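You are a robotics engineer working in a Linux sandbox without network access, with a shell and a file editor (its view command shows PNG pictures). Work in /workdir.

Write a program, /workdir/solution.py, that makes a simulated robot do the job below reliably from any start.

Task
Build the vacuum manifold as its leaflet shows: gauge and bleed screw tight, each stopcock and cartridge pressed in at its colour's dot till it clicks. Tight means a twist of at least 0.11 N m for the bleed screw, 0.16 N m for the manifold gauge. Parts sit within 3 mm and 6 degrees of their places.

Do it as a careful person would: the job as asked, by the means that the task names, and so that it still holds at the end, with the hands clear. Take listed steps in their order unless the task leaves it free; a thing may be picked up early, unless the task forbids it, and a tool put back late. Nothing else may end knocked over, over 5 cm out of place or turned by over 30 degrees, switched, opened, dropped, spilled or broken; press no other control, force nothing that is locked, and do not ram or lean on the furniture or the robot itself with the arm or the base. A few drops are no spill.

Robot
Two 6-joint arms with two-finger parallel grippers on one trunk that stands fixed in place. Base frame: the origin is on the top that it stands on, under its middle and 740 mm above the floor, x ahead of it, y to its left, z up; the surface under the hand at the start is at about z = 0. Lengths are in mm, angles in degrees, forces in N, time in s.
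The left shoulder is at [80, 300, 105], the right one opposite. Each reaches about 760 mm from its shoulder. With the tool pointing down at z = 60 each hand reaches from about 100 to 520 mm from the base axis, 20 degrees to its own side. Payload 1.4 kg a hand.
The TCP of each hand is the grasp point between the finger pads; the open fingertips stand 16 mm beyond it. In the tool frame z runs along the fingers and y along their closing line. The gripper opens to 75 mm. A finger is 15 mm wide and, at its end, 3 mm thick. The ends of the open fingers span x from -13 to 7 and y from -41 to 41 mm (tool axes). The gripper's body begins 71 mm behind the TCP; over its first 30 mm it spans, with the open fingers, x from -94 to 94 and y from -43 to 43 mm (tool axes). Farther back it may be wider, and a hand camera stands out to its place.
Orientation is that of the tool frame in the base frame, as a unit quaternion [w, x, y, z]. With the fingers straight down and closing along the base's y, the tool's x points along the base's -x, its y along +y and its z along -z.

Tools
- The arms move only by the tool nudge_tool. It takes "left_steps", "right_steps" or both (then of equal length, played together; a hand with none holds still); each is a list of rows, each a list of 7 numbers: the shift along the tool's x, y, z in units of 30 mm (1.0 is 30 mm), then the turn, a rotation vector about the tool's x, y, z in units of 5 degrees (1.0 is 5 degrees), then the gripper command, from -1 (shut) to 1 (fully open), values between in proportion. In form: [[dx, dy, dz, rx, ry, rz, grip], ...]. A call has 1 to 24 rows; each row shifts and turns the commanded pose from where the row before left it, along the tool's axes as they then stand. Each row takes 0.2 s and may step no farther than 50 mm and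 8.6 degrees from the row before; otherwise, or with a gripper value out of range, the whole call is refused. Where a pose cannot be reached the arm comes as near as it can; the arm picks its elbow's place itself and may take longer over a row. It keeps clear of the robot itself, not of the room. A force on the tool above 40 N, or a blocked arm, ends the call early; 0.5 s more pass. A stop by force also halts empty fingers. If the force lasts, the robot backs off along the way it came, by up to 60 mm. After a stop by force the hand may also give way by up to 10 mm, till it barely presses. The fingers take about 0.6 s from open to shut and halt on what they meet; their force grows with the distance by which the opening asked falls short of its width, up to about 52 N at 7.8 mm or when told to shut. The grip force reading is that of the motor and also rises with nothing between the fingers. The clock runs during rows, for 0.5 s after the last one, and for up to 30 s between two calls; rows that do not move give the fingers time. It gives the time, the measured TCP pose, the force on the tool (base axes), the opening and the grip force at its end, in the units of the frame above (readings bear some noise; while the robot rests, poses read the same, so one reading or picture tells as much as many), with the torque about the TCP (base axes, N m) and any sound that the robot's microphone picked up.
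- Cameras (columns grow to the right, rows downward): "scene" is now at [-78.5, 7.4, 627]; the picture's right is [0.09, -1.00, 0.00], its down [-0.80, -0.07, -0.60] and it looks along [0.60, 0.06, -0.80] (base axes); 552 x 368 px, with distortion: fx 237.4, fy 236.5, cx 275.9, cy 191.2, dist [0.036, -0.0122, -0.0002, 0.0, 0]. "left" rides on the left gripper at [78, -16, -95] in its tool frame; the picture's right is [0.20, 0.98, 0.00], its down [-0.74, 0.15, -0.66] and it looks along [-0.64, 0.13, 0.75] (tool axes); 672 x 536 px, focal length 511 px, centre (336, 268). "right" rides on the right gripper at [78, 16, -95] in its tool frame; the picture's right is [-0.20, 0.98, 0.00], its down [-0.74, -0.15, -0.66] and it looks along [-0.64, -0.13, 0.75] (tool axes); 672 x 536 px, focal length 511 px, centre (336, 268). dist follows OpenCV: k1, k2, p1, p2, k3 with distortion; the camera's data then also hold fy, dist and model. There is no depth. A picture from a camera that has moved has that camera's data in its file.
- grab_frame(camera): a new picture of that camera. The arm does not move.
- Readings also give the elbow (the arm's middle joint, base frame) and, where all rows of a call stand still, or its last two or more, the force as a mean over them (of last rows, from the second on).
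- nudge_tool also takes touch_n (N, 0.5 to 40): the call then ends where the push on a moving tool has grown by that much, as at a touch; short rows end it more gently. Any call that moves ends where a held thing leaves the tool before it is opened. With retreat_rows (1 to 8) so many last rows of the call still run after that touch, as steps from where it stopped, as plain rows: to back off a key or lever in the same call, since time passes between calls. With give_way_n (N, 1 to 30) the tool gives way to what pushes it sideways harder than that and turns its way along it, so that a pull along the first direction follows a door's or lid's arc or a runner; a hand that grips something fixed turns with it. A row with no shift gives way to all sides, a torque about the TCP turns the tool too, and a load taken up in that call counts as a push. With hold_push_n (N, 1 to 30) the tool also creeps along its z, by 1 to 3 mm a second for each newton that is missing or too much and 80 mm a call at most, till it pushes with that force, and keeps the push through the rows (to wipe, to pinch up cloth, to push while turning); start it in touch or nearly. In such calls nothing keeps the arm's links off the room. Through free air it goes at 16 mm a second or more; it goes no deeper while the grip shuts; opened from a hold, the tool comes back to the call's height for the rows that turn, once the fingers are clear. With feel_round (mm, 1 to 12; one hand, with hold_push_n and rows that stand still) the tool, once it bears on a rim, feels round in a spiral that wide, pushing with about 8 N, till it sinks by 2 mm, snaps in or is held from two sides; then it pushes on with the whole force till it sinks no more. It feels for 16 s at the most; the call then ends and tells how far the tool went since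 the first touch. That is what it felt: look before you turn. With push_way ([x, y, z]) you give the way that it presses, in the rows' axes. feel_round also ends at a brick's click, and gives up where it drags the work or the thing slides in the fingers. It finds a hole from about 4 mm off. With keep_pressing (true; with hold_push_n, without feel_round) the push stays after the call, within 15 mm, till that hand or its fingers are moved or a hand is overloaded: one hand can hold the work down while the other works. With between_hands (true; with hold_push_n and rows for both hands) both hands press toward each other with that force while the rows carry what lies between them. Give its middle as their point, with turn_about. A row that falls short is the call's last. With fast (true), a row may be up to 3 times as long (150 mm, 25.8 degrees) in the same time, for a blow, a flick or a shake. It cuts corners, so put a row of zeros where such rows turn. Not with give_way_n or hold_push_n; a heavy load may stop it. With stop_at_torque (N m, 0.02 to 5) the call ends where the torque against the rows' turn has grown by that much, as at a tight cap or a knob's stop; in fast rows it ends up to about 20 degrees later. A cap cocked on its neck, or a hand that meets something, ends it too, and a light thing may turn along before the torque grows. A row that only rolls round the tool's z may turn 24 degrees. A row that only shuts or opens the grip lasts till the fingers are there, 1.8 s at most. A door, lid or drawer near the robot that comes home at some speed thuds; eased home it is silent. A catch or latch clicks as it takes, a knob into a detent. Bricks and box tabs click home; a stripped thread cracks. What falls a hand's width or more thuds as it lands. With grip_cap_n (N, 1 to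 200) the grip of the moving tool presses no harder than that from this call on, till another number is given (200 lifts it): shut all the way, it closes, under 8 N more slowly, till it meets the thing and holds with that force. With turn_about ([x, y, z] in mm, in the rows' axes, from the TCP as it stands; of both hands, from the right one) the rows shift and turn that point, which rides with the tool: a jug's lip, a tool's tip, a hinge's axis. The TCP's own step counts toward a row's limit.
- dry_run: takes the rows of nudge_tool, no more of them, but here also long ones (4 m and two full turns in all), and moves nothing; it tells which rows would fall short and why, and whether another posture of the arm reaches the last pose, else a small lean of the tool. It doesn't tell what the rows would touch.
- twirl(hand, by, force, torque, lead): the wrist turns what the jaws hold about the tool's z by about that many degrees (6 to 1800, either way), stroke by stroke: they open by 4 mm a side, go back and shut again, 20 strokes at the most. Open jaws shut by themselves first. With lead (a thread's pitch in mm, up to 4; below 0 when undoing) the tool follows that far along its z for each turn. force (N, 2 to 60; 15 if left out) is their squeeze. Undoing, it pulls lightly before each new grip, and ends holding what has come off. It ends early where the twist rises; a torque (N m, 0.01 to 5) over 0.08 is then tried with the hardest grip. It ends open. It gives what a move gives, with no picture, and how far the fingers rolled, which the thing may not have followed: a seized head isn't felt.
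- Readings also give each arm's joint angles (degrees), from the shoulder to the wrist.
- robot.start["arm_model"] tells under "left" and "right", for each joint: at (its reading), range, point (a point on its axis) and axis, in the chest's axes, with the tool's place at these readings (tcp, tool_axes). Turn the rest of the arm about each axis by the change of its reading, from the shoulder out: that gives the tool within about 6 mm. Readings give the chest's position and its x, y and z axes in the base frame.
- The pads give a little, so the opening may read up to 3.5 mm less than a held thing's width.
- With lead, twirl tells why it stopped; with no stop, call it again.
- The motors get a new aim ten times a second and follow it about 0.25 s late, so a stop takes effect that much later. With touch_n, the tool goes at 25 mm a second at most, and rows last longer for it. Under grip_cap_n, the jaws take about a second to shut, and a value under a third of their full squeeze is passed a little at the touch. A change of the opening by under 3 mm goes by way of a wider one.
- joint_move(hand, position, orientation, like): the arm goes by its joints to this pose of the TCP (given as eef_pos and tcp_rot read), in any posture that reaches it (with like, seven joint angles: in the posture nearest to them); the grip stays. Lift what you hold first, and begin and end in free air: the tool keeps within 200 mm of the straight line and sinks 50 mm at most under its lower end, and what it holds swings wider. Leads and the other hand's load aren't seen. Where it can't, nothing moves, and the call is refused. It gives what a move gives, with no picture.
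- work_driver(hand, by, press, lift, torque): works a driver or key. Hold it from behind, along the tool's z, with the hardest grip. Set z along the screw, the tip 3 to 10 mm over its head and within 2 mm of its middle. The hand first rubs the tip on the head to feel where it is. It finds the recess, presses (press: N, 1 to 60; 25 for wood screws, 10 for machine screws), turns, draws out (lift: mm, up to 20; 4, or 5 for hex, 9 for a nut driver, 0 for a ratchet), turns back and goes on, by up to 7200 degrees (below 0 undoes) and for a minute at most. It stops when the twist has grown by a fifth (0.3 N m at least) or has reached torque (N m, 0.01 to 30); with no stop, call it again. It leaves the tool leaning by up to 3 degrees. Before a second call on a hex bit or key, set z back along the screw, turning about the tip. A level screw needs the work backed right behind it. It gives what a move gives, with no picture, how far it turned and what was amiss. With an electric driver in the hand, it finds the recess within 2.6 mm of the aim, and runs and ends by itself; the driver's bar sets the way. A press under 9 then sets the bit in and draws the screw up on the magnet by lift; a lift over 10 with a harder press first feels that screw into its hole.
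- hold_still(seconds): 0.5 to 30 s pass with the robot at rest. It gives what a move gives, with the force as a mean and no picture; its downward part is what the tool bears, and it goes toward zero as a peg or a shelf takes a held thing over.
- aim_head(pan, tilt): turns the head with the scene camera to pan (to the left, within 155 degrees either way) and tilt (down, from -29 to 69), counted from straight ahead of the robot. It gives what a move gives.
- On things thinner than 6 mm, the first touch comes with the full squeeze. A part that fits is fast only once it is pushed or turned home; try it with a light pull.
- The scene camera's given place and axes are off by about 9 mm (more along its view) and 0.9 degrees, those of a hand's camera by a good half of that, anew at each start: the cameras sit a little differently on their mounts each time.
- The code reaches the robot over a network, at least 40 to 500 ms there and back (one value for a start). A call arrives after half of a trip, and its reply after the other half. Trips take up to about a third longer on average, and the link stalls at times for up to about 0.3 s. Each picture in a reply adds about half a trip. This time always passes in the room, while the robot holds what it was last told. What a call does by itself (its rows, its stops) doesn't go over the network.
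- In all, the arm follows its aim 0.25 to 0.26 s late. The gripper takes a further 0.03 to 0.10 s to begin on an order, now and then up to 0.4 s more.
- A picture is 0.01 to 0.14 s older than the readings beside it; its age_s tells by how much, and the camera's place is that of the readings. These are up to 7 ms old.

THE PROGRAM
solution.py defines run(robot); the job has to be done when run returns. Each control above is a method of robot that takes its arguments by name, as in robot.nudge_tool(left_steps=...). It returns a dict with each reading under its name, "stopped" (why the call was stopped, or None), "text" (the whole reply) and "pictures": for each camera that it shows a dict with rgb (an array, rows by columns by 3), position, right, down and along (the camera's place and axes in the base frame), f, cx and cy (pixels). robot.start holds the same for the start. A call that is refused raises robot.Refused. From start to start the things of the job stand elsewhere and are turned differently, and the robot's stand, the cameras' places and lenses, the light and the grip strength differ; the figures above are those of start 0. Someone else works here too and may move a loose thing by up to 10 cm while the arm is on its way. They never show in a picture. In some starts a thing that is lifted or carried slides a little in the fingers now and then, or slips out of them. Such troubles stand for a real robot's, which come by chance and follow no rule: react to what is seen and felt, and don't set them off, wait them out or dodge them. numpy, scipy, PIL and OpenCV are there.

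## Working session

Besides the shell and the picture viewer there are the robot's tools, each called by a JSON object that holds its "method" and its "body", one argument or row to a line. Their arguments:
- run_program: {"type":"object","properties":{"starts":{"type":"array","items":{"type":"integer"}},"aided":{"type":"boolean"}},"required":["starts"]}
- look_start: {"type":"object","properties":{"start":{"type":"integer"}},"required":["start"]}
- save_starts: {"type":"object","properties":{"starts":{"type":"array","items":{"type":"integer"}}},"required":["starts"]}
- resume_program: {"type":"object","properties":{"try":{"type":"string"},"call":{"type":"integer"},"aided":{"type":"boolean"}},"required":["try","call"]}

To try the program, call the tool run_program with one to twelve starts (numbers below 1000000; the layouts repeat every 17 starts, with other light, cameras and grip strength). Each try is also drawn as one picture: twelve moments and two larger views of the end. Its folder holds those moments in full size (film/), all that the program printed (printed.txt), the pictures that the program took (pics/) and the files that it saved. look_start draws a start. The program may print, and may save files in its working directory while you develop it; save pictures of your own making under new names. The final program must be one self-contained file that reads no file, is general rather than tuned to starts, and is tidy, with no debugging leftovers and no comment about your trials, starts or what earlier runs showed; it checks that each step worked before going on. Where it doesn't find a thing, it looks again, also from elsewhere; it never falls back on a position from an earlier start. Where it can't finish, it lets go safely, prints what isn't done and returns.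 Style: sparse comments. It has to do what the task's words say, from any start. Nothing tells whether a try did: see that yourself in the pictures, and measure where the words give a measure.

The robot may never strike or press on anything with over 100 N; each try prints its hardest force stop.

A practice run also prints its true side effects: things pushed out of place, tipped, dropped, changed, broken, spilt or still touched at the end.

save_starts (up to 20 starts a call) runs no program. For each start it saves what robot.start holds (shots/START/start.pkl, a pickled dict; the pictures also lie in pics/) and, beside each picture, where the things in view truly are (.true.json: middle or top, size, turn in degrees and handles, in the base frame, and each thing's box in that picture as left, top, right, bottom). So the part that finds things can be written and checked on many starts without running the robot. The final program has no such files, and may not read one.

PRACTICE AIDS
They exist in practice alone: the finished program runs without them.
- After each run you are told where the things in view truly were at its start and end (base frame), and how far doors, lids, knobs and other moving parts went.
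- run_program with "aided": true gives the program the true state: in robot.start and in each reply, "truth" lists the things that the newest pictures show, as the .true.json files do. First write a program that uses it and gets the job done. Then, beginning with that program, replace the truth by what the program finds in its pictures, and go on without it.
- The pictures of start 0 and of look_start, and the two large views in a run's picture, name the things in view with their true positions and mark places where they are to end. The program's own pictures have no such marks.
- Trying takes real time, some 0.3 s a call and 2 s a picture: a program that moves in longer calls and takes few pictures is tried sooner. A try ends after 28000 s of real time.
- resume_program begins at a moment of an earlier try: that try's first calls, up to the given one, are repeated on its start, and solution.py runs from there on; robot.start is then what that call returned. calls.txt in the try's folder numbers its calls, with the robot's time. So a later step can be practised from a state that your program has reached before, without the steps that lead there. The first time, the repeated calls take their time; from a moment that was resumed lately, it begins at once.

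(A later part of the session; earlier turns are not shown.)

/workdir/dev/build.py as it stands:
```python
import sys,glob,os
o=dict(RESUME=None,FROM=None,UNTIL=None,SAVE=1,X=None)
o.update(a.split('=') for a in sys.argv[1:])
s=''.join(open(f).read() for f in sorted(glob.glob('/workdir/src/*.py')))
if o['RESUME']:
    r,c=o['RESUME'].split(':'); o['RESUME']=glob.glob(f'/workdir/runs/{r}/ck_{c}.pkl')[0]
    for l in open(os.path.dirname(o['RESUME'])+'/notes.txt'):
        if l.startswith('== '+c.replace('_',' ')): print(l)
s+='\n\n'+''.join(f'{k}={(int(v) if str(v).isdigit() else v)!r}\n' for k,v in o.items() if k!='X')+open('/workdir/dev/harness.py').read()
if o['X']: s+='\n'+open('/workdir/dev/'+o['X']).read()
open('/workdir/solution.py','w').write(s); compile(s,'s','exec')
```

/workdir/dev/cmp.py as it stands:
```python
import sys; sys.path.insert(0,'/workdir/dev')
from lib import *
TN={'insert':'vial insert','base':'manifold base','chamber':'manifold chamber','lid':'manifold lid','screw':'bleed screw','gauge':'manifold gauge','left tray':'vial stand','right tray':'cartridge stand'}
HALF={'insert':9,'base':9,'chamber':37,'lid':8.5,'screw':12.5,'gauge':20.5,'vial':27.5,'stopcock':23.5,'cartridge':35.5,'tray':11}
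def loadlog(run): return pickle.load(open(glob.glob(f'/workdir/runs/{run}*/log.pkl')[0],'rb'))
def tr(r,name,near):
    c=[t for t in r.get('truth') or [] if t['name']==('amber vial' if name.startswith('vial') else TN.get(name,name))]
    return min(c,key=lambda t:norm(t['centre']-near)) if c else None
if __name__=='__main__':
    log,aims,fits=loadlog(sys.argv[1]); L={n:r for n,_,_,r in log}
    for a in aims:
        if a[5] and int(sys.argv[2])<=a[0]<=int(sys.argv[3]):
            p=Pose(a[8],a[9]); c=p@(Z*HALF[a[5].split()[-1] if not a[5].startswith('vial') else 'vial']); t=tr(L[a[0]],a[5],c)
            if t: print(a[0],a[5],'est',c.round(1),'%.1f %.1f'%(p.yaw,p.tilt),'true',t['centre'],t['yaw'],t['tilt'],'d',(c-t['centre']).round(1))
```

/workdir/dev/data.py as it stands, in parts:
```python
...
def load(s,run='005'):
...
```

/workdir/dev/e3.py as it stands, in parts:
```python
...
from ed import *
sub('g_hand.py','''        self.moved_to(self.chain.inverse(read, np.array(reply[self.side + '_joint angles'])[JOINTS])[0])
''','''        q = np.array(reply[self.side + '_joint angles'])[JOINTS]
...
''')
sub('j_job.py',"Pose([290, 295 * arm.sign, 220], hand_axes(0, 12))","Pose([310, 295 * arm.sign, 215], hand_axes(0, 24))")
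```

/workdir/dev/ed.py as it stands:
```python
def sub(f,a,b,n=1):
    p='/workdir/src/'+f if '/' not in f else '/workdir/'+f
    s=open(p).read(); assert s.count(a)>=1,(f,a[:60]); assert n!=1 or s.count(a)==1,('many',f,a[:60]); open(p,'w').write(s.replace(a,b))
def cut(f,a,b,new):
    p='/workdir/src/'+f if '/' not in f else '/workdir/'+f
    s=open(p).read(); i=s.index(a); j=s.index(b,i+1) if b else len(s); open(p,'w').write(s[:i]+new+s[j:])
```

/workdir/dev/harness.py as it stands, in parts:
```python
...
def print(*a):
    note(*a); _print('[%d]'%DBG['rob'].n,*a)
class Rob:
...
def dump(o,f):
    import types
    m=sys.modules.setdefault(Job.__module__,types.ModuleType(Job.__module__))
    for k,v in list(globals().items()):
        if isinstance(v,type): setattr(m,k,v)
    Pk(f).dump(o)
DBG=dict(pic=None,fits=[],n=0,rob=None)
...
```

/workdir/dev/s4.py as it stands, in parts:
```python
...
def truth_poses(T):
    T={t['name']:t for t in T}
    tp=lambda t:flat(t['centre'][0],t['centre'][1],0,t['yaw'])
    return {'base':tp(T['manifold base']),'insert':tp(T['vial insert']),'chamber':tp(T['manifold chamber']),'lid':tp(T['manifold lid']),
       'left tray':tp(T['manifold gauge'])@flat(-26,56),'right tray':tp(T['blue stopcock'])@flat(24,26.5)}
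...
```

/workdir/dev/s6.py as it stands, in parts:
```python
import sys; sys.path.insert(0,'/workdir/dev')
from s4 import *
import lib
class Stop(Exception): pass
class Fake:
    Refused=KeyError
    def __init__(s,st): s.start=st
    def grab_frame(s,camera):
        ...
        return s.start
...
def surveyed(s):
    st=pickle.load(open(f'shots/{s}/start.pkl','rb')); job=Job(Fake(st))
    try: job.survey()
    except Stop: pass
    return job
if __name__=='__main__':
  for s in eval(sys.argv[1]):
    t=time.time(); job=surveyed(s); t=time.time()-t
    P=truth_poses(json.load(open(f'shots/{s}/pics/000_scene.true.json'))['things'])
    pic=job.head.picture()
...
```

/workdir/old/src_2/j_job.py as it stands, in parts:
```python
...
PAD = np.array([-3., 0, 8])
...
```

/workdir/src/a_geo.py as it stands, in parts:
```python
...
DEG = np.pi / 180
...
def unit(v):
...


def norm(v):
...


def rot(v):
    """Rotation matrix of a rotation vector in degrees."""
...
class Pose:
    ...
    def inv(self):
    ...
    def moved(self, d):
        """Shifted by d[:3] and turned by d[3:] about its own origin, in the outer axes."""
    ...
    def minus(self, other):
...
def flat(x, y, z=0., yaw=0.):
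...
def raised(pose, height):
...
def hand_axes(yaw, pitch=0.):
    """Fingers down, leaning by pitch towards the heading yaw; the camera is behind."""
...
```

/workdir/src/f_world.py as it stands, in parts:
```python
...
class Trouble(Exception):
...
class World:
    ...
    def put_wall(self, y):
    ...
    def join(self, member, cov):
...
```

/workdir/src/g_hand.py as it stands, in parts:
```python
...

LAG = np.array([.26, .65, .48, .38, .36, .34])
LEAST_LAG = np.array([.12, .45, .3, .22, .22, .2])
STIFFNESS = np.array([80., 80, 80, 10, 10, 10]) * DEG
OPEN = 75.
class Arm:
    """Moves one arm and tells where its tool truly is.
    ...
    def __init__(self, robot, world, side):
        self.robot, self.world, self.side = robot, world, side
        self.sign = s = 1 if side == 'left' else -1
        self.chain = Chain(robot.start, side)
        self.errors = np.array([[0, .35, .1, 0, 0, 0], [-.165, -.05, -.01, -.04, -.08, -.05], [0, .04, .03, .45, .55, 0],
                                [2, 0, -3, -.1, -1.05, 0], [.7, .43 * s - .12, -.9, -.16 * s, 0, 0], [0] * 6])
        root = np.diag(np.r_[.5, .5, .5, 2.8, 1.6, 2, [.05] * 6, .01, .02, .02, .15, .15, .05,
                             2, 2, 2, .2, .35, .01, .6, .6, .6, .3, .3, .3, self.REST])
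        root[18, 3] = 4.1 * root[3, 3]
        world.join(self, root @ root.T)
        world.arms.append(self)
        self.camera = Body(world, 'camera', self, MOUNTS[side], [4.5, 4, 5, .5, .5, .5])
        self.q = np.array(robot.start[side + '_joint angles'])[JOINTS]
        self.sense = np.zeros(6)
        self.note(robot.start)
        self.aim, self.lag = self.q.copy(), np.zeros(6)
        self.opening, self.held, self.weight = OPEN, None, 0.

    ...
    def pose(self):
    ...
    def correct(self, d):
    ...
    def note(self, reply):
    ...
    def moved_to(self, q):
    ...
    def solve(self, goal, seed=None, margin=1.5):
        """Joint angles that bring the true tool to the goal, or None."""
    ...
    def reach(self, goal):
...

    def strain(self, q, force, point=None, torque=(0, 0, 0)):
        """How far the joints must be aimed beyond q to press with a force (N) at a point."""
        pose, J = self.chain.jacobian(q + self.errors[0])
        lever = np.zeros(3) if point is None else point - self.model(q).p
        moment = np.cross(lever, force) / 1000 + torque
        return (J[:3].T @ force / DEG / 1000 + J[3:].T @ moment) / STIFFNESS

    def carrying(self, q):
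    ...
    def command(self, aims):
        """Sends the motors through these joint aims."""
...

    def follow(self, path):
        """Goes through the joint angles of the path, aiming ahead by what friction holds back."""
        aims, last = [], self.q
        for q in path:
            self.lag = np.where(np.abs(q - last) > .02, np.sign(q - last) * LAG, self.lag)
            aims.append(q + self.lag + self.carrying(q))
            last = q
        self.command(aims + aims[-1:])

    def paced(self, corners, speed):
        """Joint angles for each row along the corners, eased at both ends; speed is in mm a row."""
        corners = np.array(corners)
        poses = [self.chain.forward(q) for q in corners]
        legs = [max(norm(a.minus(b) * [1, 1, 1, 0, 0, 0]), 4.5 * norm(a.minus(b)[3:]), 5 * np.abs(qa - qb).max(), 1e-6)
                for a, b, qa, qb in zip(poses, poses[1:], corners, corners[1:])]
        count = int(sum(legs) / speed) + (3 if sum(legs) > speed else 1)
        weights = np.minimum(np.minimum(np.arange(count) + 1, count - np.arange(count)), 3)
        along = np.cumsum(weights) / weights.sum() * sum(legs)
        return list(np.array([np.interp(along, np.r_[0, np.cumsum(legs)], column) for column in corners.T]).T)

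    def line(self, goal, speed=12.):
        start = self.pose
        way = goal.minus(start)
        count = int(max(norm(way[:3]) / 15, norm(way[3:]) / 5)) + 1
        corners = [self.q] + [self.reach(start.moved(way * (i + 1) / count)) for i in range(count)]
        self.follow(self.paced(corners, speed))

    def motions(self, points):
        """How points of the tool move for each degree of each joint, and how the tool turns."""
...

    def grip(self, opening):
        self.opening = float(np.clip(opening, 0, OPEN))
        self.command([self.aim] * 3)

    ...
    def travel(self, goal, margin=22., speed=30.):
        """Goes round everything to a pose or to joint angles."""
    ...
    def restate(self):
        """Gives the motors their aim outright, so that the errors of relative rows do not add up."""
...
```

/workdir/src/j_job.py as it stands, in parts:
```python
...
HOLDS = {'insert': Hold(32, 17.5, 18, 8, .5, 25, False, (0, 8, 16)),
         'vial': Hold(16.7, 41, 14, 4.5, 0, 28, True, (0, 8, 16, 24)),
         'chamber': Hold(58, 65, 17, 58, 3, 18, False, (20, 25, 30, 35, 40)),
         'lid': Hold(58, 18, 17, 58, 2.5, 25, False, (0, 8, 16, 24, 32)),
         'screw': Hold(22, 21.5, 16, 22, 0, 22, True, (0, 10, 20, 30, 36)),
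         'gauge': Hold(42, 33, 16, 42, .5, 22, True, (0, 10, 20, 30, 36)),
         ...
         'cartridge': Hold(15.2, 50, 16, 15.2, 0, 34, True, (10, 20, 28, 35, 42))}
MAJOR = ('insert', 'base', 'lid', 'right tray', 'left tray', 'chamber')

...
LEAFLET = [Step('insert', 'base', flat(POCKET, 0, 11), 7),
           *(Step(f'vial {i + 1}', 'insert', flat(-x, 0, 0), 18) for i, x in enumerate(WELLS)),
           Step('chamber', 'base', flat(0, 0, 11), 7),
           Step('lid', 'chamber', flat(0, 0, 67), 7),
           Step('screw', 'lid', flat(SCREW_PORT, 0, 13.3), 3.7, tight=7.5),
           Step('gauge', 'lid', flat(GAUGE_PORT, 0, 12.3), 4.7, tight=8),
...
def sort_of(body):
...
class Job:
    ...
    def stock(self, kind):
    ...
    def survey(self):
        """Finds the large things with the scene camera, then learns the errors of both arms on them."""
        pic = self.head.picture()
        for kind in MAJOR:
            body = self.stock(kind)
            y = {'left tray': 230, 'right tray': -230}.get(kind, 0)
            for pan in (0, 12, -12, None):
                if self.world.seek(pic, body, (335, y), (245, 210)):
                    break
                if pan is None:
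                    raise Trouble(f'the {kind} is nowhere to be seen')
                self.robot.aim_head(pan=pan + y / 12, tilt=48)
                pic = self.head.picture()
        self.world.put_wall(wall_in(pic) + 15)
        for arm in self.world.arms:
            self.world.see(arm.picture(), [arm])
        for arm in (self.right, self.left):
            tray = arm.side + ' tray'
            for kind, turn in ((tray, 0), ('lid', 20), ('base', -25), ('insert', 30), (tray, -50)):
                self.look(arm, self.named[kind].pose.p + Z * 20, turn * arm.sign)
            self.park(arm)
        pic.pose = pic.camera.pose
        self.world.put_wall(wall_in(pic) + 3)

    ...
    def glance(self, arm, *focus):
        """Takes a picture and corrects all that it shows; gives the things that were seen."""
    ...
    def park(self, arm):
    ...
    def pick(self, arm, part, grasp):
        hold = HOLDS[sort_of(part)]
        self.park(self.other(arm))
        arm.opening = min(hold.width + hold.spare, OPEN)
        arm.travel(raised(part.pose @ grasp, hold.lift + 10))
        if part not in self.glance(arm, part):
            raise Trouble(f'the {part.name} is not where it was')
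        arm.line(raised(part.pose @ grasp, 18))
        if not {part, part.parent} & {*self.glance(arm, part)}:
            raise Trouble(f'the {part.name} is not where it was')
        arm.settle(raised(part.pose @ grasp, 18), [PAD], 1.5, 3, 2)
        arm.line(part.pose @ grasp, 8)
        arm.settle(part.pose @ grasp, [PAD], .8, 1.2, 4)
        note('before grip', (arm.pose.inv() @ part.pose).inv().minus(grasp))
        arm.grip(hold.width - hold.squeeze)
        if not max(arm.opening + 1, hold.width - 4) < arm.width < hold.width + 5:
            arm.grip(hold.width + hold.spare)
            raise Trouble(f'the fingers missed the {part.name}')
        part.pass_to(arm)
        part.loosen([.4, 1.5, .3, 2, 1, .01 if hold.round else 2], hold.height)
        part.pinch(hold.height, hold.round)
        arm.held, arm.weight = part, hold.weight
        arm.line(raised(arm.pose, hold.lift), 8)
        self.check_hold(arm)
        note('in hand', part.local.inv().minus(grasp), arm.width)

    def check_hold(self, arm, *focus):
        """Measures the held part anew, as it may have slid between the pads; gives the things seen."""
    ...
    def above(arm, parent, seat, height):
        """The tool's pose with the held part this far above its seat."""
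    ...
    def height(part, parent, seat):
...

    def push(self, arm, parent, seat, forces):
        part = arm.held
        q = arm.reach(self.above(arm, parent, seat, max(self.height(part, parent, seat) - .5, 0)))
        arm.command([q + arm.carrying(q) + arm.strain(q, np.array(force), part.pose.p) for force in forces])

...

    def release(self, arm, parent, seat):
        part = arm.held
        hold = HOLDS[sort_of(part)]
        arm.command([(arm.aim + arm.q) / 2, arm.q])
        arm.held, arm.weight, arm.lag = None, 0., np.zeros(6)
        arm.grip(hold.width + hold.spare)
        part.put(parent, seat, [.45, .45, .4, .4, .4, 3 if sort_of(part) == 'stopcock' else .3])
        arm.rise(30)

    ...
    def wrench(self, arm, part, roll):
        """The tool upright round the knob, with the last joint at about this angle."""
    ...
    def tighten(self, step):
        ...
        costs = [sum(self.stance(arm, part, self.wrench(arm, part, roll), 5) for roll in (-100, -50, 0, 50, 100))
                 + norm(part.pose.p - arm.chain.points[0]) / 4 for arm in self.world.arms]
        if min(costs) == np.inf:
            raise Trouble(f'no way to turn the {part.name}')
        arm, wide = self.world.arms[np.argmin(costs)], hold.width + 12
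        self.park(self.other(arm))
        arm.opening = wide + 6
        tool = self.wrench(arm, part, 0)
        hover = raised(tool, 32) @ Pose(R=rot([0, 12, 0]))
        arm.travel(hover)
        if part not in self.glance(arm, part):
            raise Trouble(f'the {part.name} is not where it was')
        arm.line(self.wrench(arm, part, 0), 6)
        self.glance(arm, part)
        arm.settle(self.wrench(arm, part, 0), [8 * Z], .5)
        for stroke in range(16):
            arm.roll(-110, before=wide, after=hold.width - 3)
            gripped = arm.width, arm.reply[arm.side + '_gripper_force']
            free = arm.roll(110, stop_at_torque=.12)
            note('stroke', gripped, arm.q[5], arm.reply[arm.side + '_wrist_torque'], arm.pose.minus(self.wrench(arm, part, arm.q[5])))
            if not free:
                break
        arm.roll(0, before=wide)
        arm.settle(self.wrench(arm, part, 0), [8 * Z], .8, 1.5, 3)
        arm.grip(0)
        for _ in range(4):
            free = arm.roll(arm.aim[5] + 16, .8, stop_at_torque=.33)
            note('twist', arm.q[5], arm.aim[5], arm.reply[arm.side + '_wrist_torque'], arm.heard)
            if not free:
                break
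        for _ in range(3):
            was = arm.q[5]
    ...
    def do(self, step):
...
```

```bash
cd /workdir; python - <<'E'
import pickle,numpy as np,cv2
np.set_printoptions(precision=2,suppress=True,linewidth=200,floatmode='fixed',sign=' ')
o=pickle.load(open('runs/012_start3/out.pkl','rb'))
ims=[]
for name in('near','far'):
    row=[]
    for j in(1,2,3,4):
        a=np.array(o[name,'step',j]); im=np.full((300,340,3),255,np.uint8); z=a[0,j]
        for v in np.arange(-1.5,2.1,.5): cv2.line(im,(0,int(165-70*v)),(340,int(165-70*v)),(200,200,200),1)
        for col,c in((a[:,j]-z,(0,0,0)),(a[:,6+j]-z,(0,0,255)),*(((a[:,6+k]-a[0,6+k]),(0,160,0)) for k in range(6) if k!=j)):
            cv2.polylines(im,[np.int32(np.c_[10+8*np.arange(len(a)),165-70*col])],False,c,1,cv2.LINE_AA)
        cv2.putText(im,'%s J%d'%(name,j+1),(5,20),0,.6,(0,0,0),1); row.append(im)
    ims.append(np.hstack(row))
    for k in('down','dither'):
        a=np.array(o[name,k]); print(name,k); print(np.c_[a[:,:6]-a[:,6:12],a[:,12:]])
cv2.imwrite('v/a.png',np.vstack(ims))
E
```

```text
near down
[[ -0.10  -0.80   0.48  -0.36   0.33  -0.37 290.24  40.34 124.21]
 [  0.05  -0.95   0.56  -0.55   0.33  -0.31 289.63  40.35 123.57]
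 [ -0.13  -0.53   0.09  -0.11  -0.27  -0.21 289.67  40.49 124.01]
 [  0.09  -0.76   0.28  -0.26   0.15   0.28 289.92  40.56 123.68]
 [  0.20  -0.85   0.63  -0.57  -0.33  -0.22 289.52  40.06 124.47]]
near dither
[[ -0.03  -0.06   0.12  -0.04  -0.06  -0.12 290.91  37.59 122.92]
 [ -0.19  -0.08   0.25  -0.34  -0.00   0.01 288.60  39.83 124.14]
 [ -0.08  -0.26  -0.06  -0.02   0.10   0.08 289.54  39.42 124.63]
 [ -0.11  -0.39   0.16  -0.15  -0.08  -0.01 290.87  39.60 124.38]
 [ -0.03  -0.03  -0.29  -0.11  -0.02  -0.01 293.11  43.46 128.17]
 [  0.02  -0.22   0.13  -0.12   0.03  -0.13 285.04  38.90 128.12]
 [ -0.18  -0.10   0.07  -0.09   0.00  -0.08 287.35  38.32 127.98]
 [ -0.03  -0.08  -0.04   0.04   0.02  -0.20 288.41  38.39 126.83]]
far down
[[  0.17  -0.90   0.86  -0.78  -0.27  -0.38 479.31  59.88 148.73]
 [  0.12  -1.00   0.48  -0.56   0.20   0.07 479.00  59.44 146.22]
 [ -0.15  -1.38   1.06  -0.83  -0.06   0.26 479.96  59.56 145.87]
 [ -0.13  -0.94   0.12  -0.20   0.37  -0.26 480.21  60.78 145.16]
 [ -0.22  -1.20   0.67  -0.57   0.19   0.37 480.54  60.86 145.63]]
far dither
[[ -0.08  -0.25  -0.14   0.10   0.07   0.08 483.87  59.01 144.07]
 [ -0.08  -0.31   0.27   0.00   0.03   0.02 482.84  60.44 145.70]
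 [ -0.16   0.07  -0.29   0.11  -0.08   0.08 481.99  61.49 150.15]
 [ -0.04  -0.08  -0.21   0.16   0.02   0.01 483.94  62.48 149.18]
 [  0.05  -0.26  -0.50   0.40  -0.00   0.08 487.26  68.26 152.05]
 [  0.01   0.03   0.14   0.03   0.06  -0.13 477.65  57.77 154.12]
 [  0.04  -0.21  -0.33   0.01   0.12   0.22 480.77  61.52 151.15]
 [ -0.07  -0.23   0.28  -0.26  -0.07  -0.00 481.99  61.14 152.58]]
```

View /workdir/v/a.png

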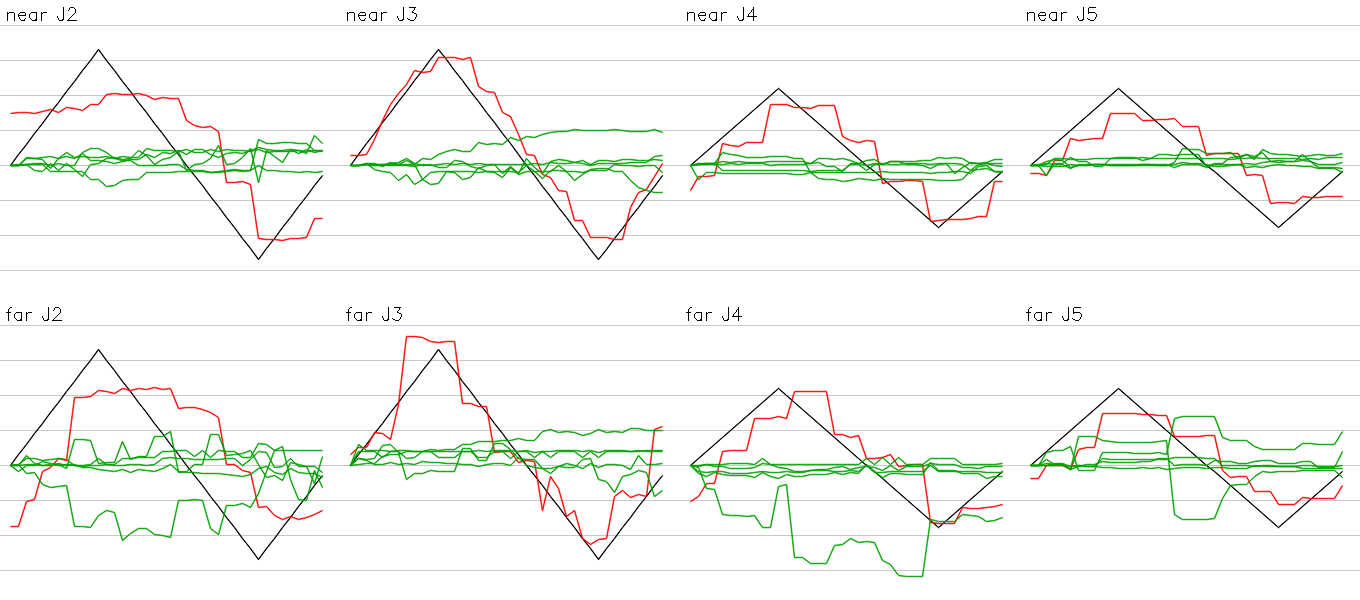

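```bash
cd /workdir; cat > dev/xb.py <<'E'
def run(robot):
    rob=DBG['rob']=Rob(robot); job=Job(rob); job.world.put_wall(-440); arm=job.left; out={}
    def rec(key): out.setdefault(key,[]).append(np.r_[arm.aim,arm.q,arm.pose.p,arm.reply['t']])
    for name,goal in (('near',Pose([290,40,125],hand_axes(-90,0))),('far',Pose([480,60,150],hand_axes(-20,25)))):
        arm.travel(goal); q0=arm.q.copy()
        for j in (1,2,3,4):
            d=.15 if j<3 else .1
            for s in [1]*12+[-1]*20+[1]*8:
                arm.aim=arm.aim.copy(); arm.aim[j]+=s*d; arm.restate(); rec((name,'step',j))
    pickle.dump(out,open('out.pkl','wb'))
E
python dev/build.py X=xb.py; cat > dev/l5.py <<'E'
import pickle,numpy as np,cv2,sys
o=pickle.load(open('runs/%s/out.pkl'%sys.argv[1],'rb'))
ims=[]
for name in('near','far'):
    row=[]
    for j in(1,2,3,4):
        a=np.array(o[name,'step',j]); im=np.full((300,340,3),255,np.uint8); z=a[0,j]
        for v in np.arange(-1.5,2.1,.5): cv2.line(im,(0,int(165-70*v)),(340,int(165-70*v)),(200,200,200),1)
        for col,c in((a[:,j]-z,(0,0,0)),(a[:,6+j]-z,(0,0,255)),*(((a[:,6+k]-a[0,6+k]),(0,160,0)) for k in range(6) if k!=j)):
            cv2.polylines(im,[np.int32(np.c_[10+8*np.arange(len(a)),165-70*col])],False,c,1,cv2.LINE_AA)
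        cv2.putText(im,'%s J%d'%(name,j+1),(5,20),0,.6,(0,0,0),1); row.append(im)
    ims.append(np.hstack(row))
print(np.diff(a[:,-1]))
cv2.imwrite('v/a.png',np.vstack(ims))
E
```

```text
(no output)
```

{"method": "run_program", "body": {
  "starts": [3]
}}

```text
start 3: the program ran to its end; ended at 283 s after 324 calls; force stops 0; side effects: none; picture: runs/013_start3/film.png
truly, at the start (base frame, mm): manifold base middle [297.0, 13.0, 9.0], turned -89.0 degrees; vial insert middle [170.0, -12.0, 9.0], turned -85.0 degrees; amber vial middle [330.0, 324.0, 32.0], turned -63.0 degrees; amber vial middle [354.0, 277.0, 32.0], turned -63.0 degrees; amber vial middle [373.0, 345.0, 32.0], turned -63.0 degrees; amber vial middle [397.0, 299.0, 32.0], turned -63.0 degrees; manifold chamber middle [504.0, 15.0, 37.0], turned -87.0 degrees; manifold lid middle [405.0, 11.0, 9.0], turned -98.0 degrees; bleed screw middle [273.0, 295.0, 26.0], turned -63.0 degrees; manifold gauge middle [297.0, 248.0, 33.0], turned -63.0 degrees; red stopcock middle [317.0, -232.0, 31.0], turned -75.0 degrees; yellow stopcock middle [232.0, -255.0, 31.0], turned -75.0 degrees; green stopcock middle [359.0, -221.0, 31.0], turned -75.0 degrees; blue stopcock middle [274.0, -244.0, 31.0], turned -75.0 degrees; red cartridge middle [291.0, -289.0, 40.0], turned -75.0 degrees; yellow cartridge middle [376.0, -266.0, 40.0], turned -75.0 degrees
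truly, at the end (base frame, mm): manifold base middle [297.0, 13.0, 9.0], turned -89.0 degrees; vial insert middle [170.0, -12.0, 9.0], turned -85.0 degrees; amber vial middle [354.0, 277.0, 32.0], turned -63.0 degrees; amber vial middle [373.0, 345.0, 32.0], turned -63.0 degrees; amber vial middle [397.0, 299.0, 32.0], turned -63.0 degrees; manifold chamber middle [504.0, 15.0, 37.0], turned -87.0 degrees; manifold lid middle [405.0, 11.0, 9.0], turned -98.0 degrees; bleed screw middle [273.0, 295.0, 26.0], turned -63.0 degrees; manifold gauge middle [297.0, 248.0, 33.0], turned -63.0 degrees; red stopcock middle [317.0, -232.0, 31.0], turned -75.0 degrees; yellow stopcock middle [232.0, -255.0, 31.0], turned -75.0 degrees; green stopcock middle [359.0, -221.0, 31.0], turned -75.0 degrees; blue stopcock middle [274.0, -244.0, 31.0], turned -75.0 degrees; red cartridge middle [291.0, -289.0, 40.0], turned -75.0 degrees; yellow cartridge middle [376.0, -266.0, 40.0], turned -75.0 degrees; green cartridge middle [248.0, -300.0, 40.0], turned -75.0 degrees
```

```bash
cd /workdir; python dev/l5.py 013_start3; grep -c . runs/013_start3/notes.txt; tail -3 runs/013_start3/notes.txt
```

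```text
[0.9 0.9 0.8 0.9 0.8 0.9 0.8 0.8 0.9 0.9 0.8 0.9 0.8 0.9 0.8 0.9 0.9 0.8
 0.9 0.8 0.9 0.8 0.9 0.8 0.9 0.8 0.9 0.8 0.9 0.8 0.9 0.8 0.9 0.9 0.8 0.8
 0.9 0.8 0.9]
0
```

View /workdir/v/a.png

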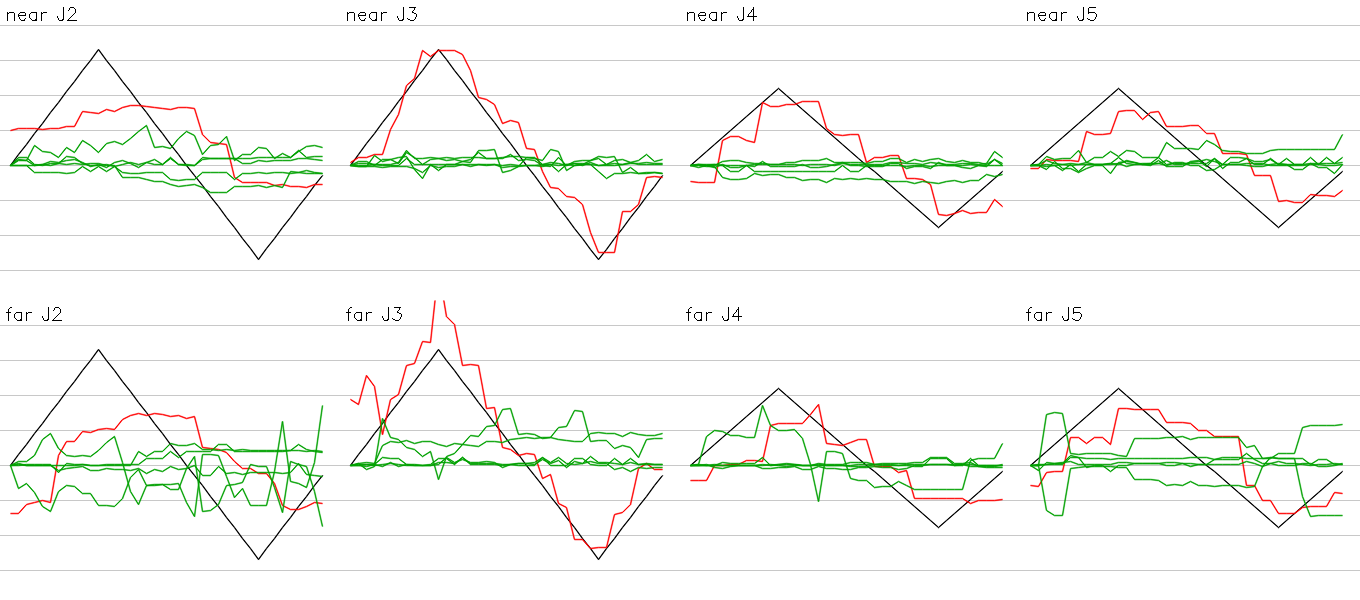

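```bash
cd /workdir; cat > dev/xb.py <<'E'
def run(robot):
    rob=DBG['rob']=Rob(robot); job=Job(rob); job.world.put_wall(-440); arm=job.left; out={}
    rng=np.random.default_rng(1)
    for name,goal0 in (('near',Pose([290,40,125],hand_axes(-90,0))),('lid',Pose([300,30,150],hand_axes(0,30))),('far',Pose([420,-20,150],hand_axes(-30,35)))):
        arm.travel(goal0); tip=goal0.inv()@(goal0.p-Z*40)
        for style in 'ABCD':
            for k in range(9):
                goal=goal0.moved(np.r_[rng.normal(size=2)*1.2,0,0,0,rng.normal()*.3])
                q=arm.reach(goal); top=arm.reach(raised(goal,12))
                if style!='A':
                    S,T=arm.motions([tip]); J=np.vstack([S[0],T[2]]); way=goal.p-arm.chain.points[0]
                    d=np.linalg.solve(np.vstack([S[0],T]),np.r_[0,0,0,unit(way*[1,1,0])*2.2+Z*0])
                    top=top+d
                    if abs((top-q)[5])<.9: top[5]=q[5]+np.sign((top-q)[5])*.9
                arm.follow(arm.paced([arm.q,top],8))
                n={'A':6,'B':6,'C':14,'D':2}[style]
                lag=np.where(abs(q-top)>.15,np.sign(q-top)*LAG,arm.lag); arm.lag=lag
                arm.command([top+(q-top)*(i+1)/n+lag for i in range(n)]+[q+lag])
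                out.setdefault((name,style),[]).append(np.r_[arm.pose@tip-goal@tip,arm.pose.minus(goal)[3:],q-top,arm.aim-arm.q])
    pickle.dump(out,open('out.pkl','wb'))
E
python dev/build.py X=xb.py; cat > dev/l6.py <<'E'
import pickle,numpy as np,sys
np.set_printoptions(precision=2,suppress=True,linewidth=200,floatmode='fixed',sign=' ')
o=pickle.load(open('runs/%s/out.pkl'%sys.argv[1],'rb'))
for k,a in o.items():
    a=np.array(a)[1:]; print(k,'mean',a[:,:6].mean(0),'std',a[:,:6].std(0),'\n      dq',a[:,6:12].mean(0),'lag',a[:,12:].mean(0),a[:,12:].std(0))
E
```

```text
(no output)
```

{"method": "run_program", "body": {
  "starts": [3],
  "aided": true
}}

```text
start 3: the program ran to its end; ended at 453 s after 222 calls; force stops 0; side effects: none; picture: runs/014_start3/film.png
truly, at the start (base frame, mm): manifold base middle [297.0, 13.0, 9.0], turned -89.0 degrees; vial insert middle [170.0, -12.0, 9.0], turned -85.0 degrees; amber vial middle [330.0, 324.0, 32.0], turned -63.0 degrees; amber vial middle [354.0, 277.0, 32.0], turned -63.0 degrees; amber vial middle [373.0, 345.0, 32.0], turned -63.0 degrees; amber vial middle [397.0, 299.0, 32.0], turned -63.0 degrees; manifold chamber middle [504.0, 15.0, 37.0], turned -87.0 degrees; manifold lid middle [405.0, 11.0, 9.0], turned -98.0 degrees; bleed screw middle [273.0, 295.0, 26.0], turned -63.0 degrees; manifold gauge middle [297.0, 248.0, 33.0], turned -63.0 degrees; red stopcock middle [317.0, -232.0, 31.0], turned -75.0 degrees; yellow stopcock middle [232.0, -255.0, 31.0], turned -75.0 degrees; green stopcock middle [359.0, -221.0, 31.0], turned -75.0 degrees; blue stopcock middle [274.0, -244.0, 31.0], turned -75.0 degrees; red cartridge middle [291.0, -289.0, 40.0], turned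 -75.0 degrees; yellow cartridge middle [376.0, -266.0, 40.0], turned -75.0 degrees
truly, at the end (base frame, mm): manifold base middle [297.0, 13.0, 9.0], turned -89.0 degrees; vial insert middle [170.0, -12.0, 9.0], turned -85.0 degrees; amber vial middle [330.0, 324.0, 32.0], turned -63.0 degrees; amber vial middle [354.0, 277.0, 32.0], turned -63.0 degrees; amber vial middle [373.0, 345.0, 32.0], turned -63.0 degrees; amber vial middle [397.0, 299.0, 32.0], turned -63.0 degrees; manifold chamber middle [504.0, 15.0, 37.0], turned -87.0 degrees; manifold lid middle [405.0, 11.0, 9.0], turned -98.0 degrees; bleed screw middle [273.0, 295.0, 26.0], turned -63.0 degrees; manifold gauge middle [297.0, 248.0, 33.0], turned -63.0 degrees; red stopcock middle [317.0, -232.0, 31.0], turned -75.0 degrees; yellow stopcock middle [232.0, -255.0, 31.0], turned -75.0 degrees; green stopcock middle [359.0, -221.0, 31.0], turned -75.0 degrees; blue stopcock middle [274.0, -244.0, 31.0], turned -75.0 degrees; red cartridge middle [291.0, -289.0, 40.0], turned -75.0 degrees; yellow cartridge middle [376.0, -266.0, 40.0], turned -75.0 degrees
```

```bash
cd /workdir; python dev/l6.py 014_start3
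```

```text
('near', 'A') mean [ 0.21  0.12 -0.56  0.19  0.21  0.05] std [ 0.49  0.29  0.71  0.08  0.11  0.16] 
      dq [ 0.02 -0.34  3.24 -2.89 -0.00  0.02] lag [ 0.07 -0.99  0.80 -0.64  0.24  0.10] [ 0.15  0.12  0.26  0.25  0.27  0.24]
('near', 'B') mean [ 1.73 -0.12 -1.00  0.27  0.07  0.16] std [ 0.41  0.59  0.53  0.16  0.07  0.13] 
      dq [-1.15 -0.51  3.25 -2.87 -2.19 -1.17] lag [-0.11 -1.23  1.05 -0.62 -0.47 -0.35] [ 0.07  0.08  0.17  0.08  0.12  0.12]
('near', 'C') mean [ 4.47  1.75 -2.64  0.21  0.15  0.22] std [ 0.86  0.72  1.14  0.09  0.15  0.10] 
      dq [-1.15 -0.48  3.21 -2.84 -2.19 -1.17] lag [ 0.44 -1.26  0.71 -0.27 -0.38  0.14] [ 0.19  0.12  0.25  0.22  0.12  0.25]
('near', 'D') mean [ 5.68  3.04 -4.44  0.19  0.35  0.27] std [ 0.48  0.25  1.00  0.10  0.14  0.07] 
      dq [-1.15 -0.46  3.19 -2.82 -2.19 -1.18] lag [ 0.79 -1.30  0.35  0.02 -0.22  0.44] [ 0.09  0.14  0.19  0.16  0.12  0.10]
('lid', 'A') mean [ 0.05 -0.34  0.45  0.07  0.13  0.03] std [ 0.72  0.28  0.79  0.09  0.10  0.17] 
      dq [ 0.03 -0.30  3.08 -2.78  0.01  0.03] lag [ 0.02 -0.88  0.89 -0.71  0.23 -0.04] [ 0.14  0.17  0.35  0.30  0.20  0.22]
('lid', 'B') mean [ 0.07 -0.23  1.58  0.11 -0.04  0.02] std [ 0.35  0.29  0.53  0.10  0.13  0.10] 
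      dq [-1.32 -0.56  3.16 -3.03 -2.50 -0.90] lag [-0.33 -0.81  1.03 -0.85 -0.48 -0.39] [ 0.09  0.12  0.09  0.06  0.18  0.15]
('lid', 'C') mean [-1.46  0.43 -0.78  0.01 -0.02  0.07] std [ 0.29  0.32  0.81  0.13  0.14  0.11] 
      dq [-1.33 -0.56  3.16 -3.04 -2.50 -0.90] lag [-0.44 -0.40  0.02 -0.27 -0.46 -0.59] [ 0.09  0.13  0.30  0.21  0.17  0.08]
('lid', 'D') mean [-2.24  0.40 -2.90  0.13  0.15  0.07] std [ 0.37  0.44  0.94  0.09  0.10  0.08] 
      dq [-1.32 -0.57  3.18 -3.05 -2.50 -0.90] lag [-0.52 -0.48 -0.31 -0.09 -0.42 -0.69] [ 0.12  0.09  0.17  0.18  0.13  0.15]
('far', 'A') mean [-0.55  0.88 -2.09  0.35  0.25  0.06] std [ 0.36  0.68  0.83  0.04  0.05  0.21] 
      dq [ 0.02 -0.47  3.43 -2.97  0.01  0.02] lag [ 0.03 -0.84  0.45 -0.58 -0.03  0.06] [ 0.12  0.16  0.29  0.21  0.21  0.22]
('far', 'B') mean [-0.62  0.72 -1.22  0.29  0.25  0.21] std [ 0.39  0.27  0.74  0.21  0.17  0.08] 
      dq [-1.02 -0.50  3.40 -2.91 -2.39  0.90] lag [-0.30 -0.86  0.65 -0.75 -0.53  0.16] [ 0.11  0.13  0.23  0.18  0.28  0.12]
('far', 'C') mean [-1.04  3.07 -0.02  0.36  0.04  0.09] std [ 0.54  0.80  1.78  0.19  0.21  0.11] 
      dq [-1.03 -0.49  3.39 -2.89 -2.40  0.90] lag [-0.18 -0.26  0.00 -0.55 -0.56  0.47] [ 0.11  0.23  0.53  0.35  0.29  0.10]
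('far', 'D') mean [-1.29  4.41 -1.35  0.59 -0.07 -0.02] std [ 0.42  0.40  1.36  0.15  0.15  0.08] 
      dq [-1.03 -0.49  3.37 -2.87 -2.40  0.90] lag [-0.17 -0.03 -0.64 -0.20 -0.69  0.71] [ 0.07  0.16  0.22  0.21  0.12  0.08]
```

```bash
cd /workdir; sed -n 5,9p runs/014_start3/calls.txt | cut -c1-330; cat > dev/l7.py <<'E'
import sys; sys.path.insert(0,'/workdir/dev')
from cmp import *
R={}
def read(r,side):
    w,*xyz=r[side+'_tcp_rot']; return Pose(r[side+'_eef_pos'],Rotation.from_quat([*xyz,w]).as_matrix())
def step(row,c):
    row=np.array(row[:6])
    if c=='r3': row=row.round(3)
    if c=='r2': row=row.round(2)
    p,v=row[:3]*30,row[3:]*5
    if c=='after': return Pose(rot(v)@p,rot(v))
    if c=='mid': return Pose(rot(v/2)@p,rot(v))
    if c=='euler': return Pose(p,Rotation.from_euler('xyz',v,degrees=True).as_matrix())
    return Pose(p,rot(v))
for run in('011_start3','010_start2','010_start3','010_start1','010_start4'):
  log,aims,fits=loadlog(run)
  for side in('left','right'):
    P=None; prev=None
    for n,nm,k,r in log:
        if nm=='joint_move' and k['hand']==side:
            w,*xyz=k['orientation']; G=Pose(k['position'],Rotation.from_quat([*xyz,w]).as_matrix())
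            if P and prev:
                obs=read(prev,side).minus(read(r,side))
                for c in P: R.setdefault(c,[]).append(np.r_[P[c].minus(G),obs,cnt])
            P={c:G for c in('mine','after','mid','euler','r3','r2')}; cnt=0
        elif nm=='nudge_tool' and side+'_steps' in k and P:
            prev=r
            if r['stopped']: P=None; continue
            for row in k[side+'_steps']:
                cnt+=1
                for c in P: P[c]=P[c]@step(row,c)
for c,a in R.items():
    a=np.array(a); print(c,len(a),'pred rms',np.sqrt((a[:,:6]**2).mean(0)),'obs rms',np.sqrt((a[:,6:12]**2).mean(0)),'corr',np.array([np.corrcoef(a[:,i],a[:,6+i])[0,1] for i in range(6)]))
E
python dev/l7.py
```

```text
5 10.5 s nudge_tool
6 12.6 s nudge_tool
7 14.5 s nudge_tool
8 16.5 s nudge_tool
9 18.4 s nudge_tool
mine 124 pred rms [0. 0. 0. 0. 0. 0.] obs rms [0.48 0.44 0.68 0.11 0.09 0.08] corr [ 0.03 -0.04 -0.05 -0.05  0.16 -0.01]
after 124 pred rms [19.87  7.13  9.29  0.    0.    0.  ] obs rms [0.48 0.44 0.68 0.11 0.09 0.08] corr [ 0.15  0.05 -0.05 -0.05  0.16 -0.01]
mid 124 pred rms [9.96 3.52 4.65 0.   0.   0.  ] obs rms [0.48 0.44 0.68 0.11 0.09 0.08] corr [ 0.15  0.03 -0.05 -0.05  0.16 -0.01]
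euler 124 pred rms [0.79 0.35 1.01 0.35 0.36 0.31] obs rms [0.48 0.44 0.68 0.11 0.09 0.08] corr [ 0.07  0.3  -0.17 -0.08  0.03 -0.  ]
r3 124 pred rms [0.06 0.05 0.06 0.01 0.01 0.01] obs rms [0.48 0.44 0.68 0.11 0.09 0.08] corr [ 0.08  0.04  0.02 -0.01  0.11 -0.09]
r2 124 pred rms [0.49 0.51 0.55 0.07 0.06 0.09] obs rms [0.48 0.44 0.68 0.11 0.09 0.08] corr [-0.1   0.17  0.09  0.06  0.03 -0.02]
```

```bash
cd /workdir; cat > dev/e4.py <<'E'
import sys; sys.path.insert(0,'/workdir/dev')
from ed import *
sub('g_hand.py',"LAG = np.array([.26, .65, .48, .38, .36, .34])\nLEAST_LAG = np.array([.12, .45, .3, .22, .22, .2])\n","LAG = np.array([.25, .65, .52, .42, .38, .32])\n")
sub('g_hand.py',"self.aim, self.lag = self.q.copy(), np.zeros(6)\n        self.opening","self.aim, self.way = self.q.copy(), np.zeros(6)\n        self.opening")
sub('g_hand.py',"                self.aim, self.lag = self.q.copy(), np.zeros(6)\n","                self.aim, self.way = self.q.copy(), np.zeros(6)\n")
cut('g_hand.py','    def follow(','    def paced(','''    def follow(self, path):
        """Goes through the joint angles of the path, aiming ahead by what friction holds back."""
        lag = self.way * np.clip(self.way * (self.aim - self.q - self.carrying(self.q)), .3 * LAG, 2.2 * LAG)
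        aims, last = [], self.q
        for q in path:
            turned = (q - last) * self.way < -.08 + 9 * (self.way == 0)
            self.way = np.where(turned, np.sign(q - last), self.way)
            lag = np.where(turned, self.way * LAG, lag)
            last = np.where((q - last) * self.way > 0, q, last)
            aims.append(q + lag + self.carrying(q))
        self.command(aims + aims[-1:])

    def press(self, goal, forces, point):
        """Presses with these forces, one after the other, while the tool stays at about the goal."""
        q = self.reach(goal)
        self.command([q + self.carrying(q) + self.strain(q, np.array(force), point) for force in forces])
        self.way = np.zeros(6)

''')
cut('g_hand.py','    def line(','    def grip(','''    def trace(self, poses, speed):
        self.follow(self.paced([self.q] + [self.reach(pose) for pose in poses], speed))

    def line(self, goal, speed=12.):
        start = self.pose
        way = goal.minus(start)
        count = int(max(norm(way[:3]) / 15, norm(way[3:]) / 5)) + 1
        self.trace([start.moved(way * (i + 1) / count) for i in range(count)], speed)

    def settle(self, goal, within, tries=3):
        """Works the pads to their place against the friction."""
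        for _ in range(tries):
            if norm((goal @ PAD - self.pose @ PAD) * [1, 1, .7]) > within:
                self.trace([goal], 2)

''')
sub('g_hand.py','''    def strain(self, q, force, point=None, torque=(0, 0, 0)):''','''    def strain(self, q, force, point=None):''')
sub('g_hand.py','''        moment = np.cross(lever, force) / 1000 + torque
        return (J[:3].T @ force / DEG / 1000 + J[3:].T @ moment) / STIFFNESS''','''        return (J[:3].T @ force / DEG + J[3:].T @ np.cross(lever, force)) / 1000 / STIFFNESS''')
sub('j_job.py','''        arm.settle(raised(part.pose @ grasp, 18), [PAD], 1.5, 3, 2)
        arm.line(part.pose @ grasp, 8)
        arm.settle(part.pose @ grasp, [PAD], .8, 1.2, 4)
''','''        arm.settle(raised(part.pose @ grasp, 18), 3, 1)
        arm.line(part.pose @ grasp, 6)
        arm.settle(part.pose @ grasp, 1.3)
''')
cut('j_job.py','    def push(self','    def release(','''    def push(self, arm, parent, seat, force):
        goal = self.above(arm, parent, seat, max(self.height(arm.held, parent, seat) - .5, 0))
        arm.press(goal, [-Z * force * share for share in (.4, .7, .9, 1, 1)], arm.held.pose.p)
        self.tell('pressed %g' % force, arm, parent, seat)

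    def tell(self, what, arm, parent, seat):
        note(what, (parent.pose.inv() @ arm.held.pose).minus(seat), arm.reply[arm.side + '_ft_force'], arm.heard)

    def hook_in(self, arm, parent, seat, depth, helpers, attempt):
        """Sets a long part in by one corner, draws it against an end and a side of its seat, and levels it."""
        part, ways = arm.held, []
        length, width, inward = FITS[part.kind]
        for signs in itertools.product((1, -1), (1, -1), (0,)):
            corner, locals_ = np.multiply(signs, [length, width, 0]) / 2, []
            for x, y, z, pitch, roll in HOOK:
                R = rot([-100 * roll / corner[1], 100 * pitch / corner[0], 0])
                locals_.append(Pose(corner - R @ corner + np.multiply(signs, [x, y, 0]) * inward + Z * (depth + z), R))
            if all(arm.solve(self.above(arm, parent, seat @ local, 0), arm.q) is not None for local in locals_):
                ways.append(locals_)
        if not ways:
            raise Trouble(f'no room to set the {part.name} in')
        first, *rest = ways[attempt % len(ways)]
        arm.line(self.above(arm, parent, seat @ first, 0), 6)
        self.inspect(arm, parent, helpers)
        arm.settle(self.above(arm, parent, seat @ first, 0), 1.8, 2)
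        self.tell('hover', arm, parent, seat @ first)
        arm.trace([self.above(arm, parent, seat @ local, 0) for local in rest], 2.5)

    def peg_in(self, arm, parent, seat, depth, helpers, attempt):
        """Lowers a round part into its hole. It rocks upright on the way, as joints in motion follow best."""
        part, angle = arm.held, 2.4 * attempt
        target = flat(*np.array([np.cos(angle), np.sin(angle)]) * .75 * np.sqrt(max(attempt - 1, 0))) @ seat
        axis = parent.pose.R.T @ unit((part.pose.p - arm.chain.points[0]) * [1, 1, 0])

        def over(height):
            return self.above(arm, parent, target.moved(np.r_[0, 0, 0, axis * .2 * height]), depth + height)
        for run_up in range(4):
            arm.line(over(12), 6)
            arm.line(over(3), 2.5)
            if run_up == 0:
                self.inspect(arm, parent, helpers)
            self.tell('hover', arm, parent, target)
            if norm(((parent.pose.inv() @ part.pose).p - target.p)[:2]) < .7 + .15 * run_up:
                break
        arm.line(over(-4), 1.5)

    def inspect(self, arm, parent, helpers):
        self.check_hold(arm, parent)
        for helper in helpers:
            self.glance(helper, arm.held, parent)

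    def enter(self, arm, parent, seat, depth, helpers, attempt):
        """One try at getting the held part past the rim of its seat; true if it went in."""
        (self.hook_in if arm.held.kind in FITS else self.peg_in)(arm, parent, seat, depth, helpers, attempt)
        self.tell('down', arm, parent, seat)
        inside = depth - min(2.4, .5 * depth)
        if self.height(arm.held, parent, seat) > inside:
            self.push(arm, parent, seat, 3.5)
        if self.height(arm.held, parent, seat) < inside:
            return True
        arm.line(raised(arm.pose, 12), 4)
        return False

    def lower(self, arm, parent, seat, step, helpers):
        part = arm.held
        if not any(self.enter(arm, parent, seat, step.depth, helpers, attempt) for attempt in range(7)):
            raise Trouble(f'the {part.name} does not go in')
        if self.height(part, parent, seat) > 3 and 'snap' not in arm.heard:
            arm.line(self.above(arm, parent, seat, 0), 4)
        for force in (13, 19, 26) if step.snaps else (4, 8):
            if 'snap' not in arm.heard:
                self.push(arm, parent, seat, force)
            if 'snap' in arm.heard if step.snaps else self.height(part, parent, seat) < 2.2:
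                return
        raise Trouble(f'the {part.name} does not go home')

''')
sub('j_job.py',"arm.held, arm.weight, arm.lag = None, 0., np.zeros(6)","arm.held, arm.weight, arm.way = None, 0., np.zeros(6)")
sub('j_job.py',"arm.settle(self.wrench(arm, part, 0), [8 * Z], .5)","arm.settle(self.wrench(arm, part, 0), 1)")
sub('j_job.py',"arm.settle(self.wrench(arm, part, 0), [8 * Z], .8, 1.5, 3)","arm.settle(self.wrench(arm, part, 0), 1.3, 2)")
sub('j_job.py',"Pose(R=rot([0, 12, 0]))","Pose(R=rot([0, -12, 0]))")
sub('j_job.py',"MAJOR = (",'''# Length and width of the long parts where they fit, and whether they go into (1) or over (-1) their seats.
FITS = {'insert': (136, 32, 1), 'chamber': (242, 50, -1), 'lid': (241, 49, 1)}
# The way of their leading corner (x, y, z from the rim's corner) and how much they pitch and roll meanwhile.
HOOK = ((-3, -3, 4, 1, 1), (-3, -3, -4, 1, 1), (3.5, -3, -4.5, 1, 1), (2.5, -3, -4, 0, 1), (0, 3.5, -4.5, 0, 1),
        (0, 3, -5.5, 0, 0), (0, 0, -7, 0, 0))
MAJOR = (''')
sub('j_job.py','''        """Finds the large things with the scene camera, then learns the errors of both arms on them."""''','''        """Finds the large things with the scene camera, then learns the errors of both arms on them."""''')
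s=open('/workdir/dev/harness.py').read().replace('FITS','FITLOG'); open('/workdir/dev/harness.py','w').write(s)
E
python dev/e4.py; cat > dev/dry.py <<'E'
import sys,traceback; sys.path.insert(0,'/workdir/dev')
from s6 import *
import lib
out=[]
lib.note=lambda *a: out.append(a)
def send(s,rows,**k):
    s.moved_to(np.clip(s.aim-s.way*LAG-s.carrying(s.aim),*s.chain.range.T)); s.heard='snap' if s.held and sort_of(s.held) in('stopcock','cartridge') and s.held.pose.p[2]<(65 if 'stopc' in s.held.kind else 111) and len(rows)==5 else ''
    w=s.job.wanted if s.opening<s.job.wanted else s.opening
    s.width=w; s.job.calls+=1+len(rows)//25
    return not k
Arm.send=send; Arm.restate=lambda s:None; Arm.picture=lambda s:None
_pick=Job.pick
def pick(s,arm,part,grasp):
    s.wanted=HOLDS[sort_of(part)].width; s.line.append('%s:%s%d'%(''.join(w[:2] if len(part.name.split())==1 else w[0] for w in part.name.split()),arm.side[0],np.arccos(-grasp.R[2,2])/DEG+.5)); _pick(s,arm,part,grasp)
Job.pick=pick
Job.glance=lambda s,arm,*f:list(s.world.things)
Job.check_table=lambda s:None
_watch=Job.watch
def watch(s,*a):
    r=_watch(s,*a)
    if not r: s.line.append('NOWATCH')
    return r
Job.watch=watch
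WALLS=[-464,-474,-418,-432,-486,-456,-442,-478,-474,-502,-448,-448,-470,-422,-488,-422,-438]
def placed(s,seed=0):
    st=pickle.load(open(f'shots/{s}/start.pkl','rb')); job=Job(Fake(st)); job.line=[]; job.wanted=0; job.calls=0
    P=truth_poses(json.load(open(f'shots/{s}/pics/000_scene.true.json'))['things'])
    for k in MAJOR: job.stock(k).local=P[k]
    job.world.put_wall(WALLS[s]+3); rng=np.random.default_rng(seed+s)
    for arm in job.world.arms:
        arm.job=job; arm.correct(rng.multivariate_normal(np.zeros(36),job.world.cov[arm.slot,arm.slot]))
    job.world.cov*=1e-4
    return job
if __name__=='__main__':
  for s in eval(sys.argv[1]):
    job=placed(s,int(sys.argv[2]) if sys.argv[2:] else 0); t=time.time(); lib.print=lambda *a: job.line.append('<<%s>>'%a[0])
    try:
        for arm in job.world.arms: job.park(arm)
        for step in LEAFLET: job.do(step)
        for arm in job.world.arms: job.park(arm)
    except Trouble as e: job.line.append('ENDED %s'%e)
    except Exception: traceback.print_exc()
    print(s,'%.0fs'%(time.time()-t),job.calls,' '.join(job.line),flush=True)
E
(OMP_NUM_THREADS=1 timeout 550 python dev/dry.py "[0,1,2]" & OMP_NUM_THREADS=1 timeout 550 python dev/dry.py "[3,4,9]"; wait) 2>&1 | cut -c1-900
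```

```text
0 309s 359 in:l0 v1:l8 v2:l0 v3:l0 v4:l0 ch:l30 li:r8 sc:l20 ga:l30 rs:r20 ys:r10 gs:r10 bs:r10 rc:r20 yc:r20 gc:r20 bc:r20
```

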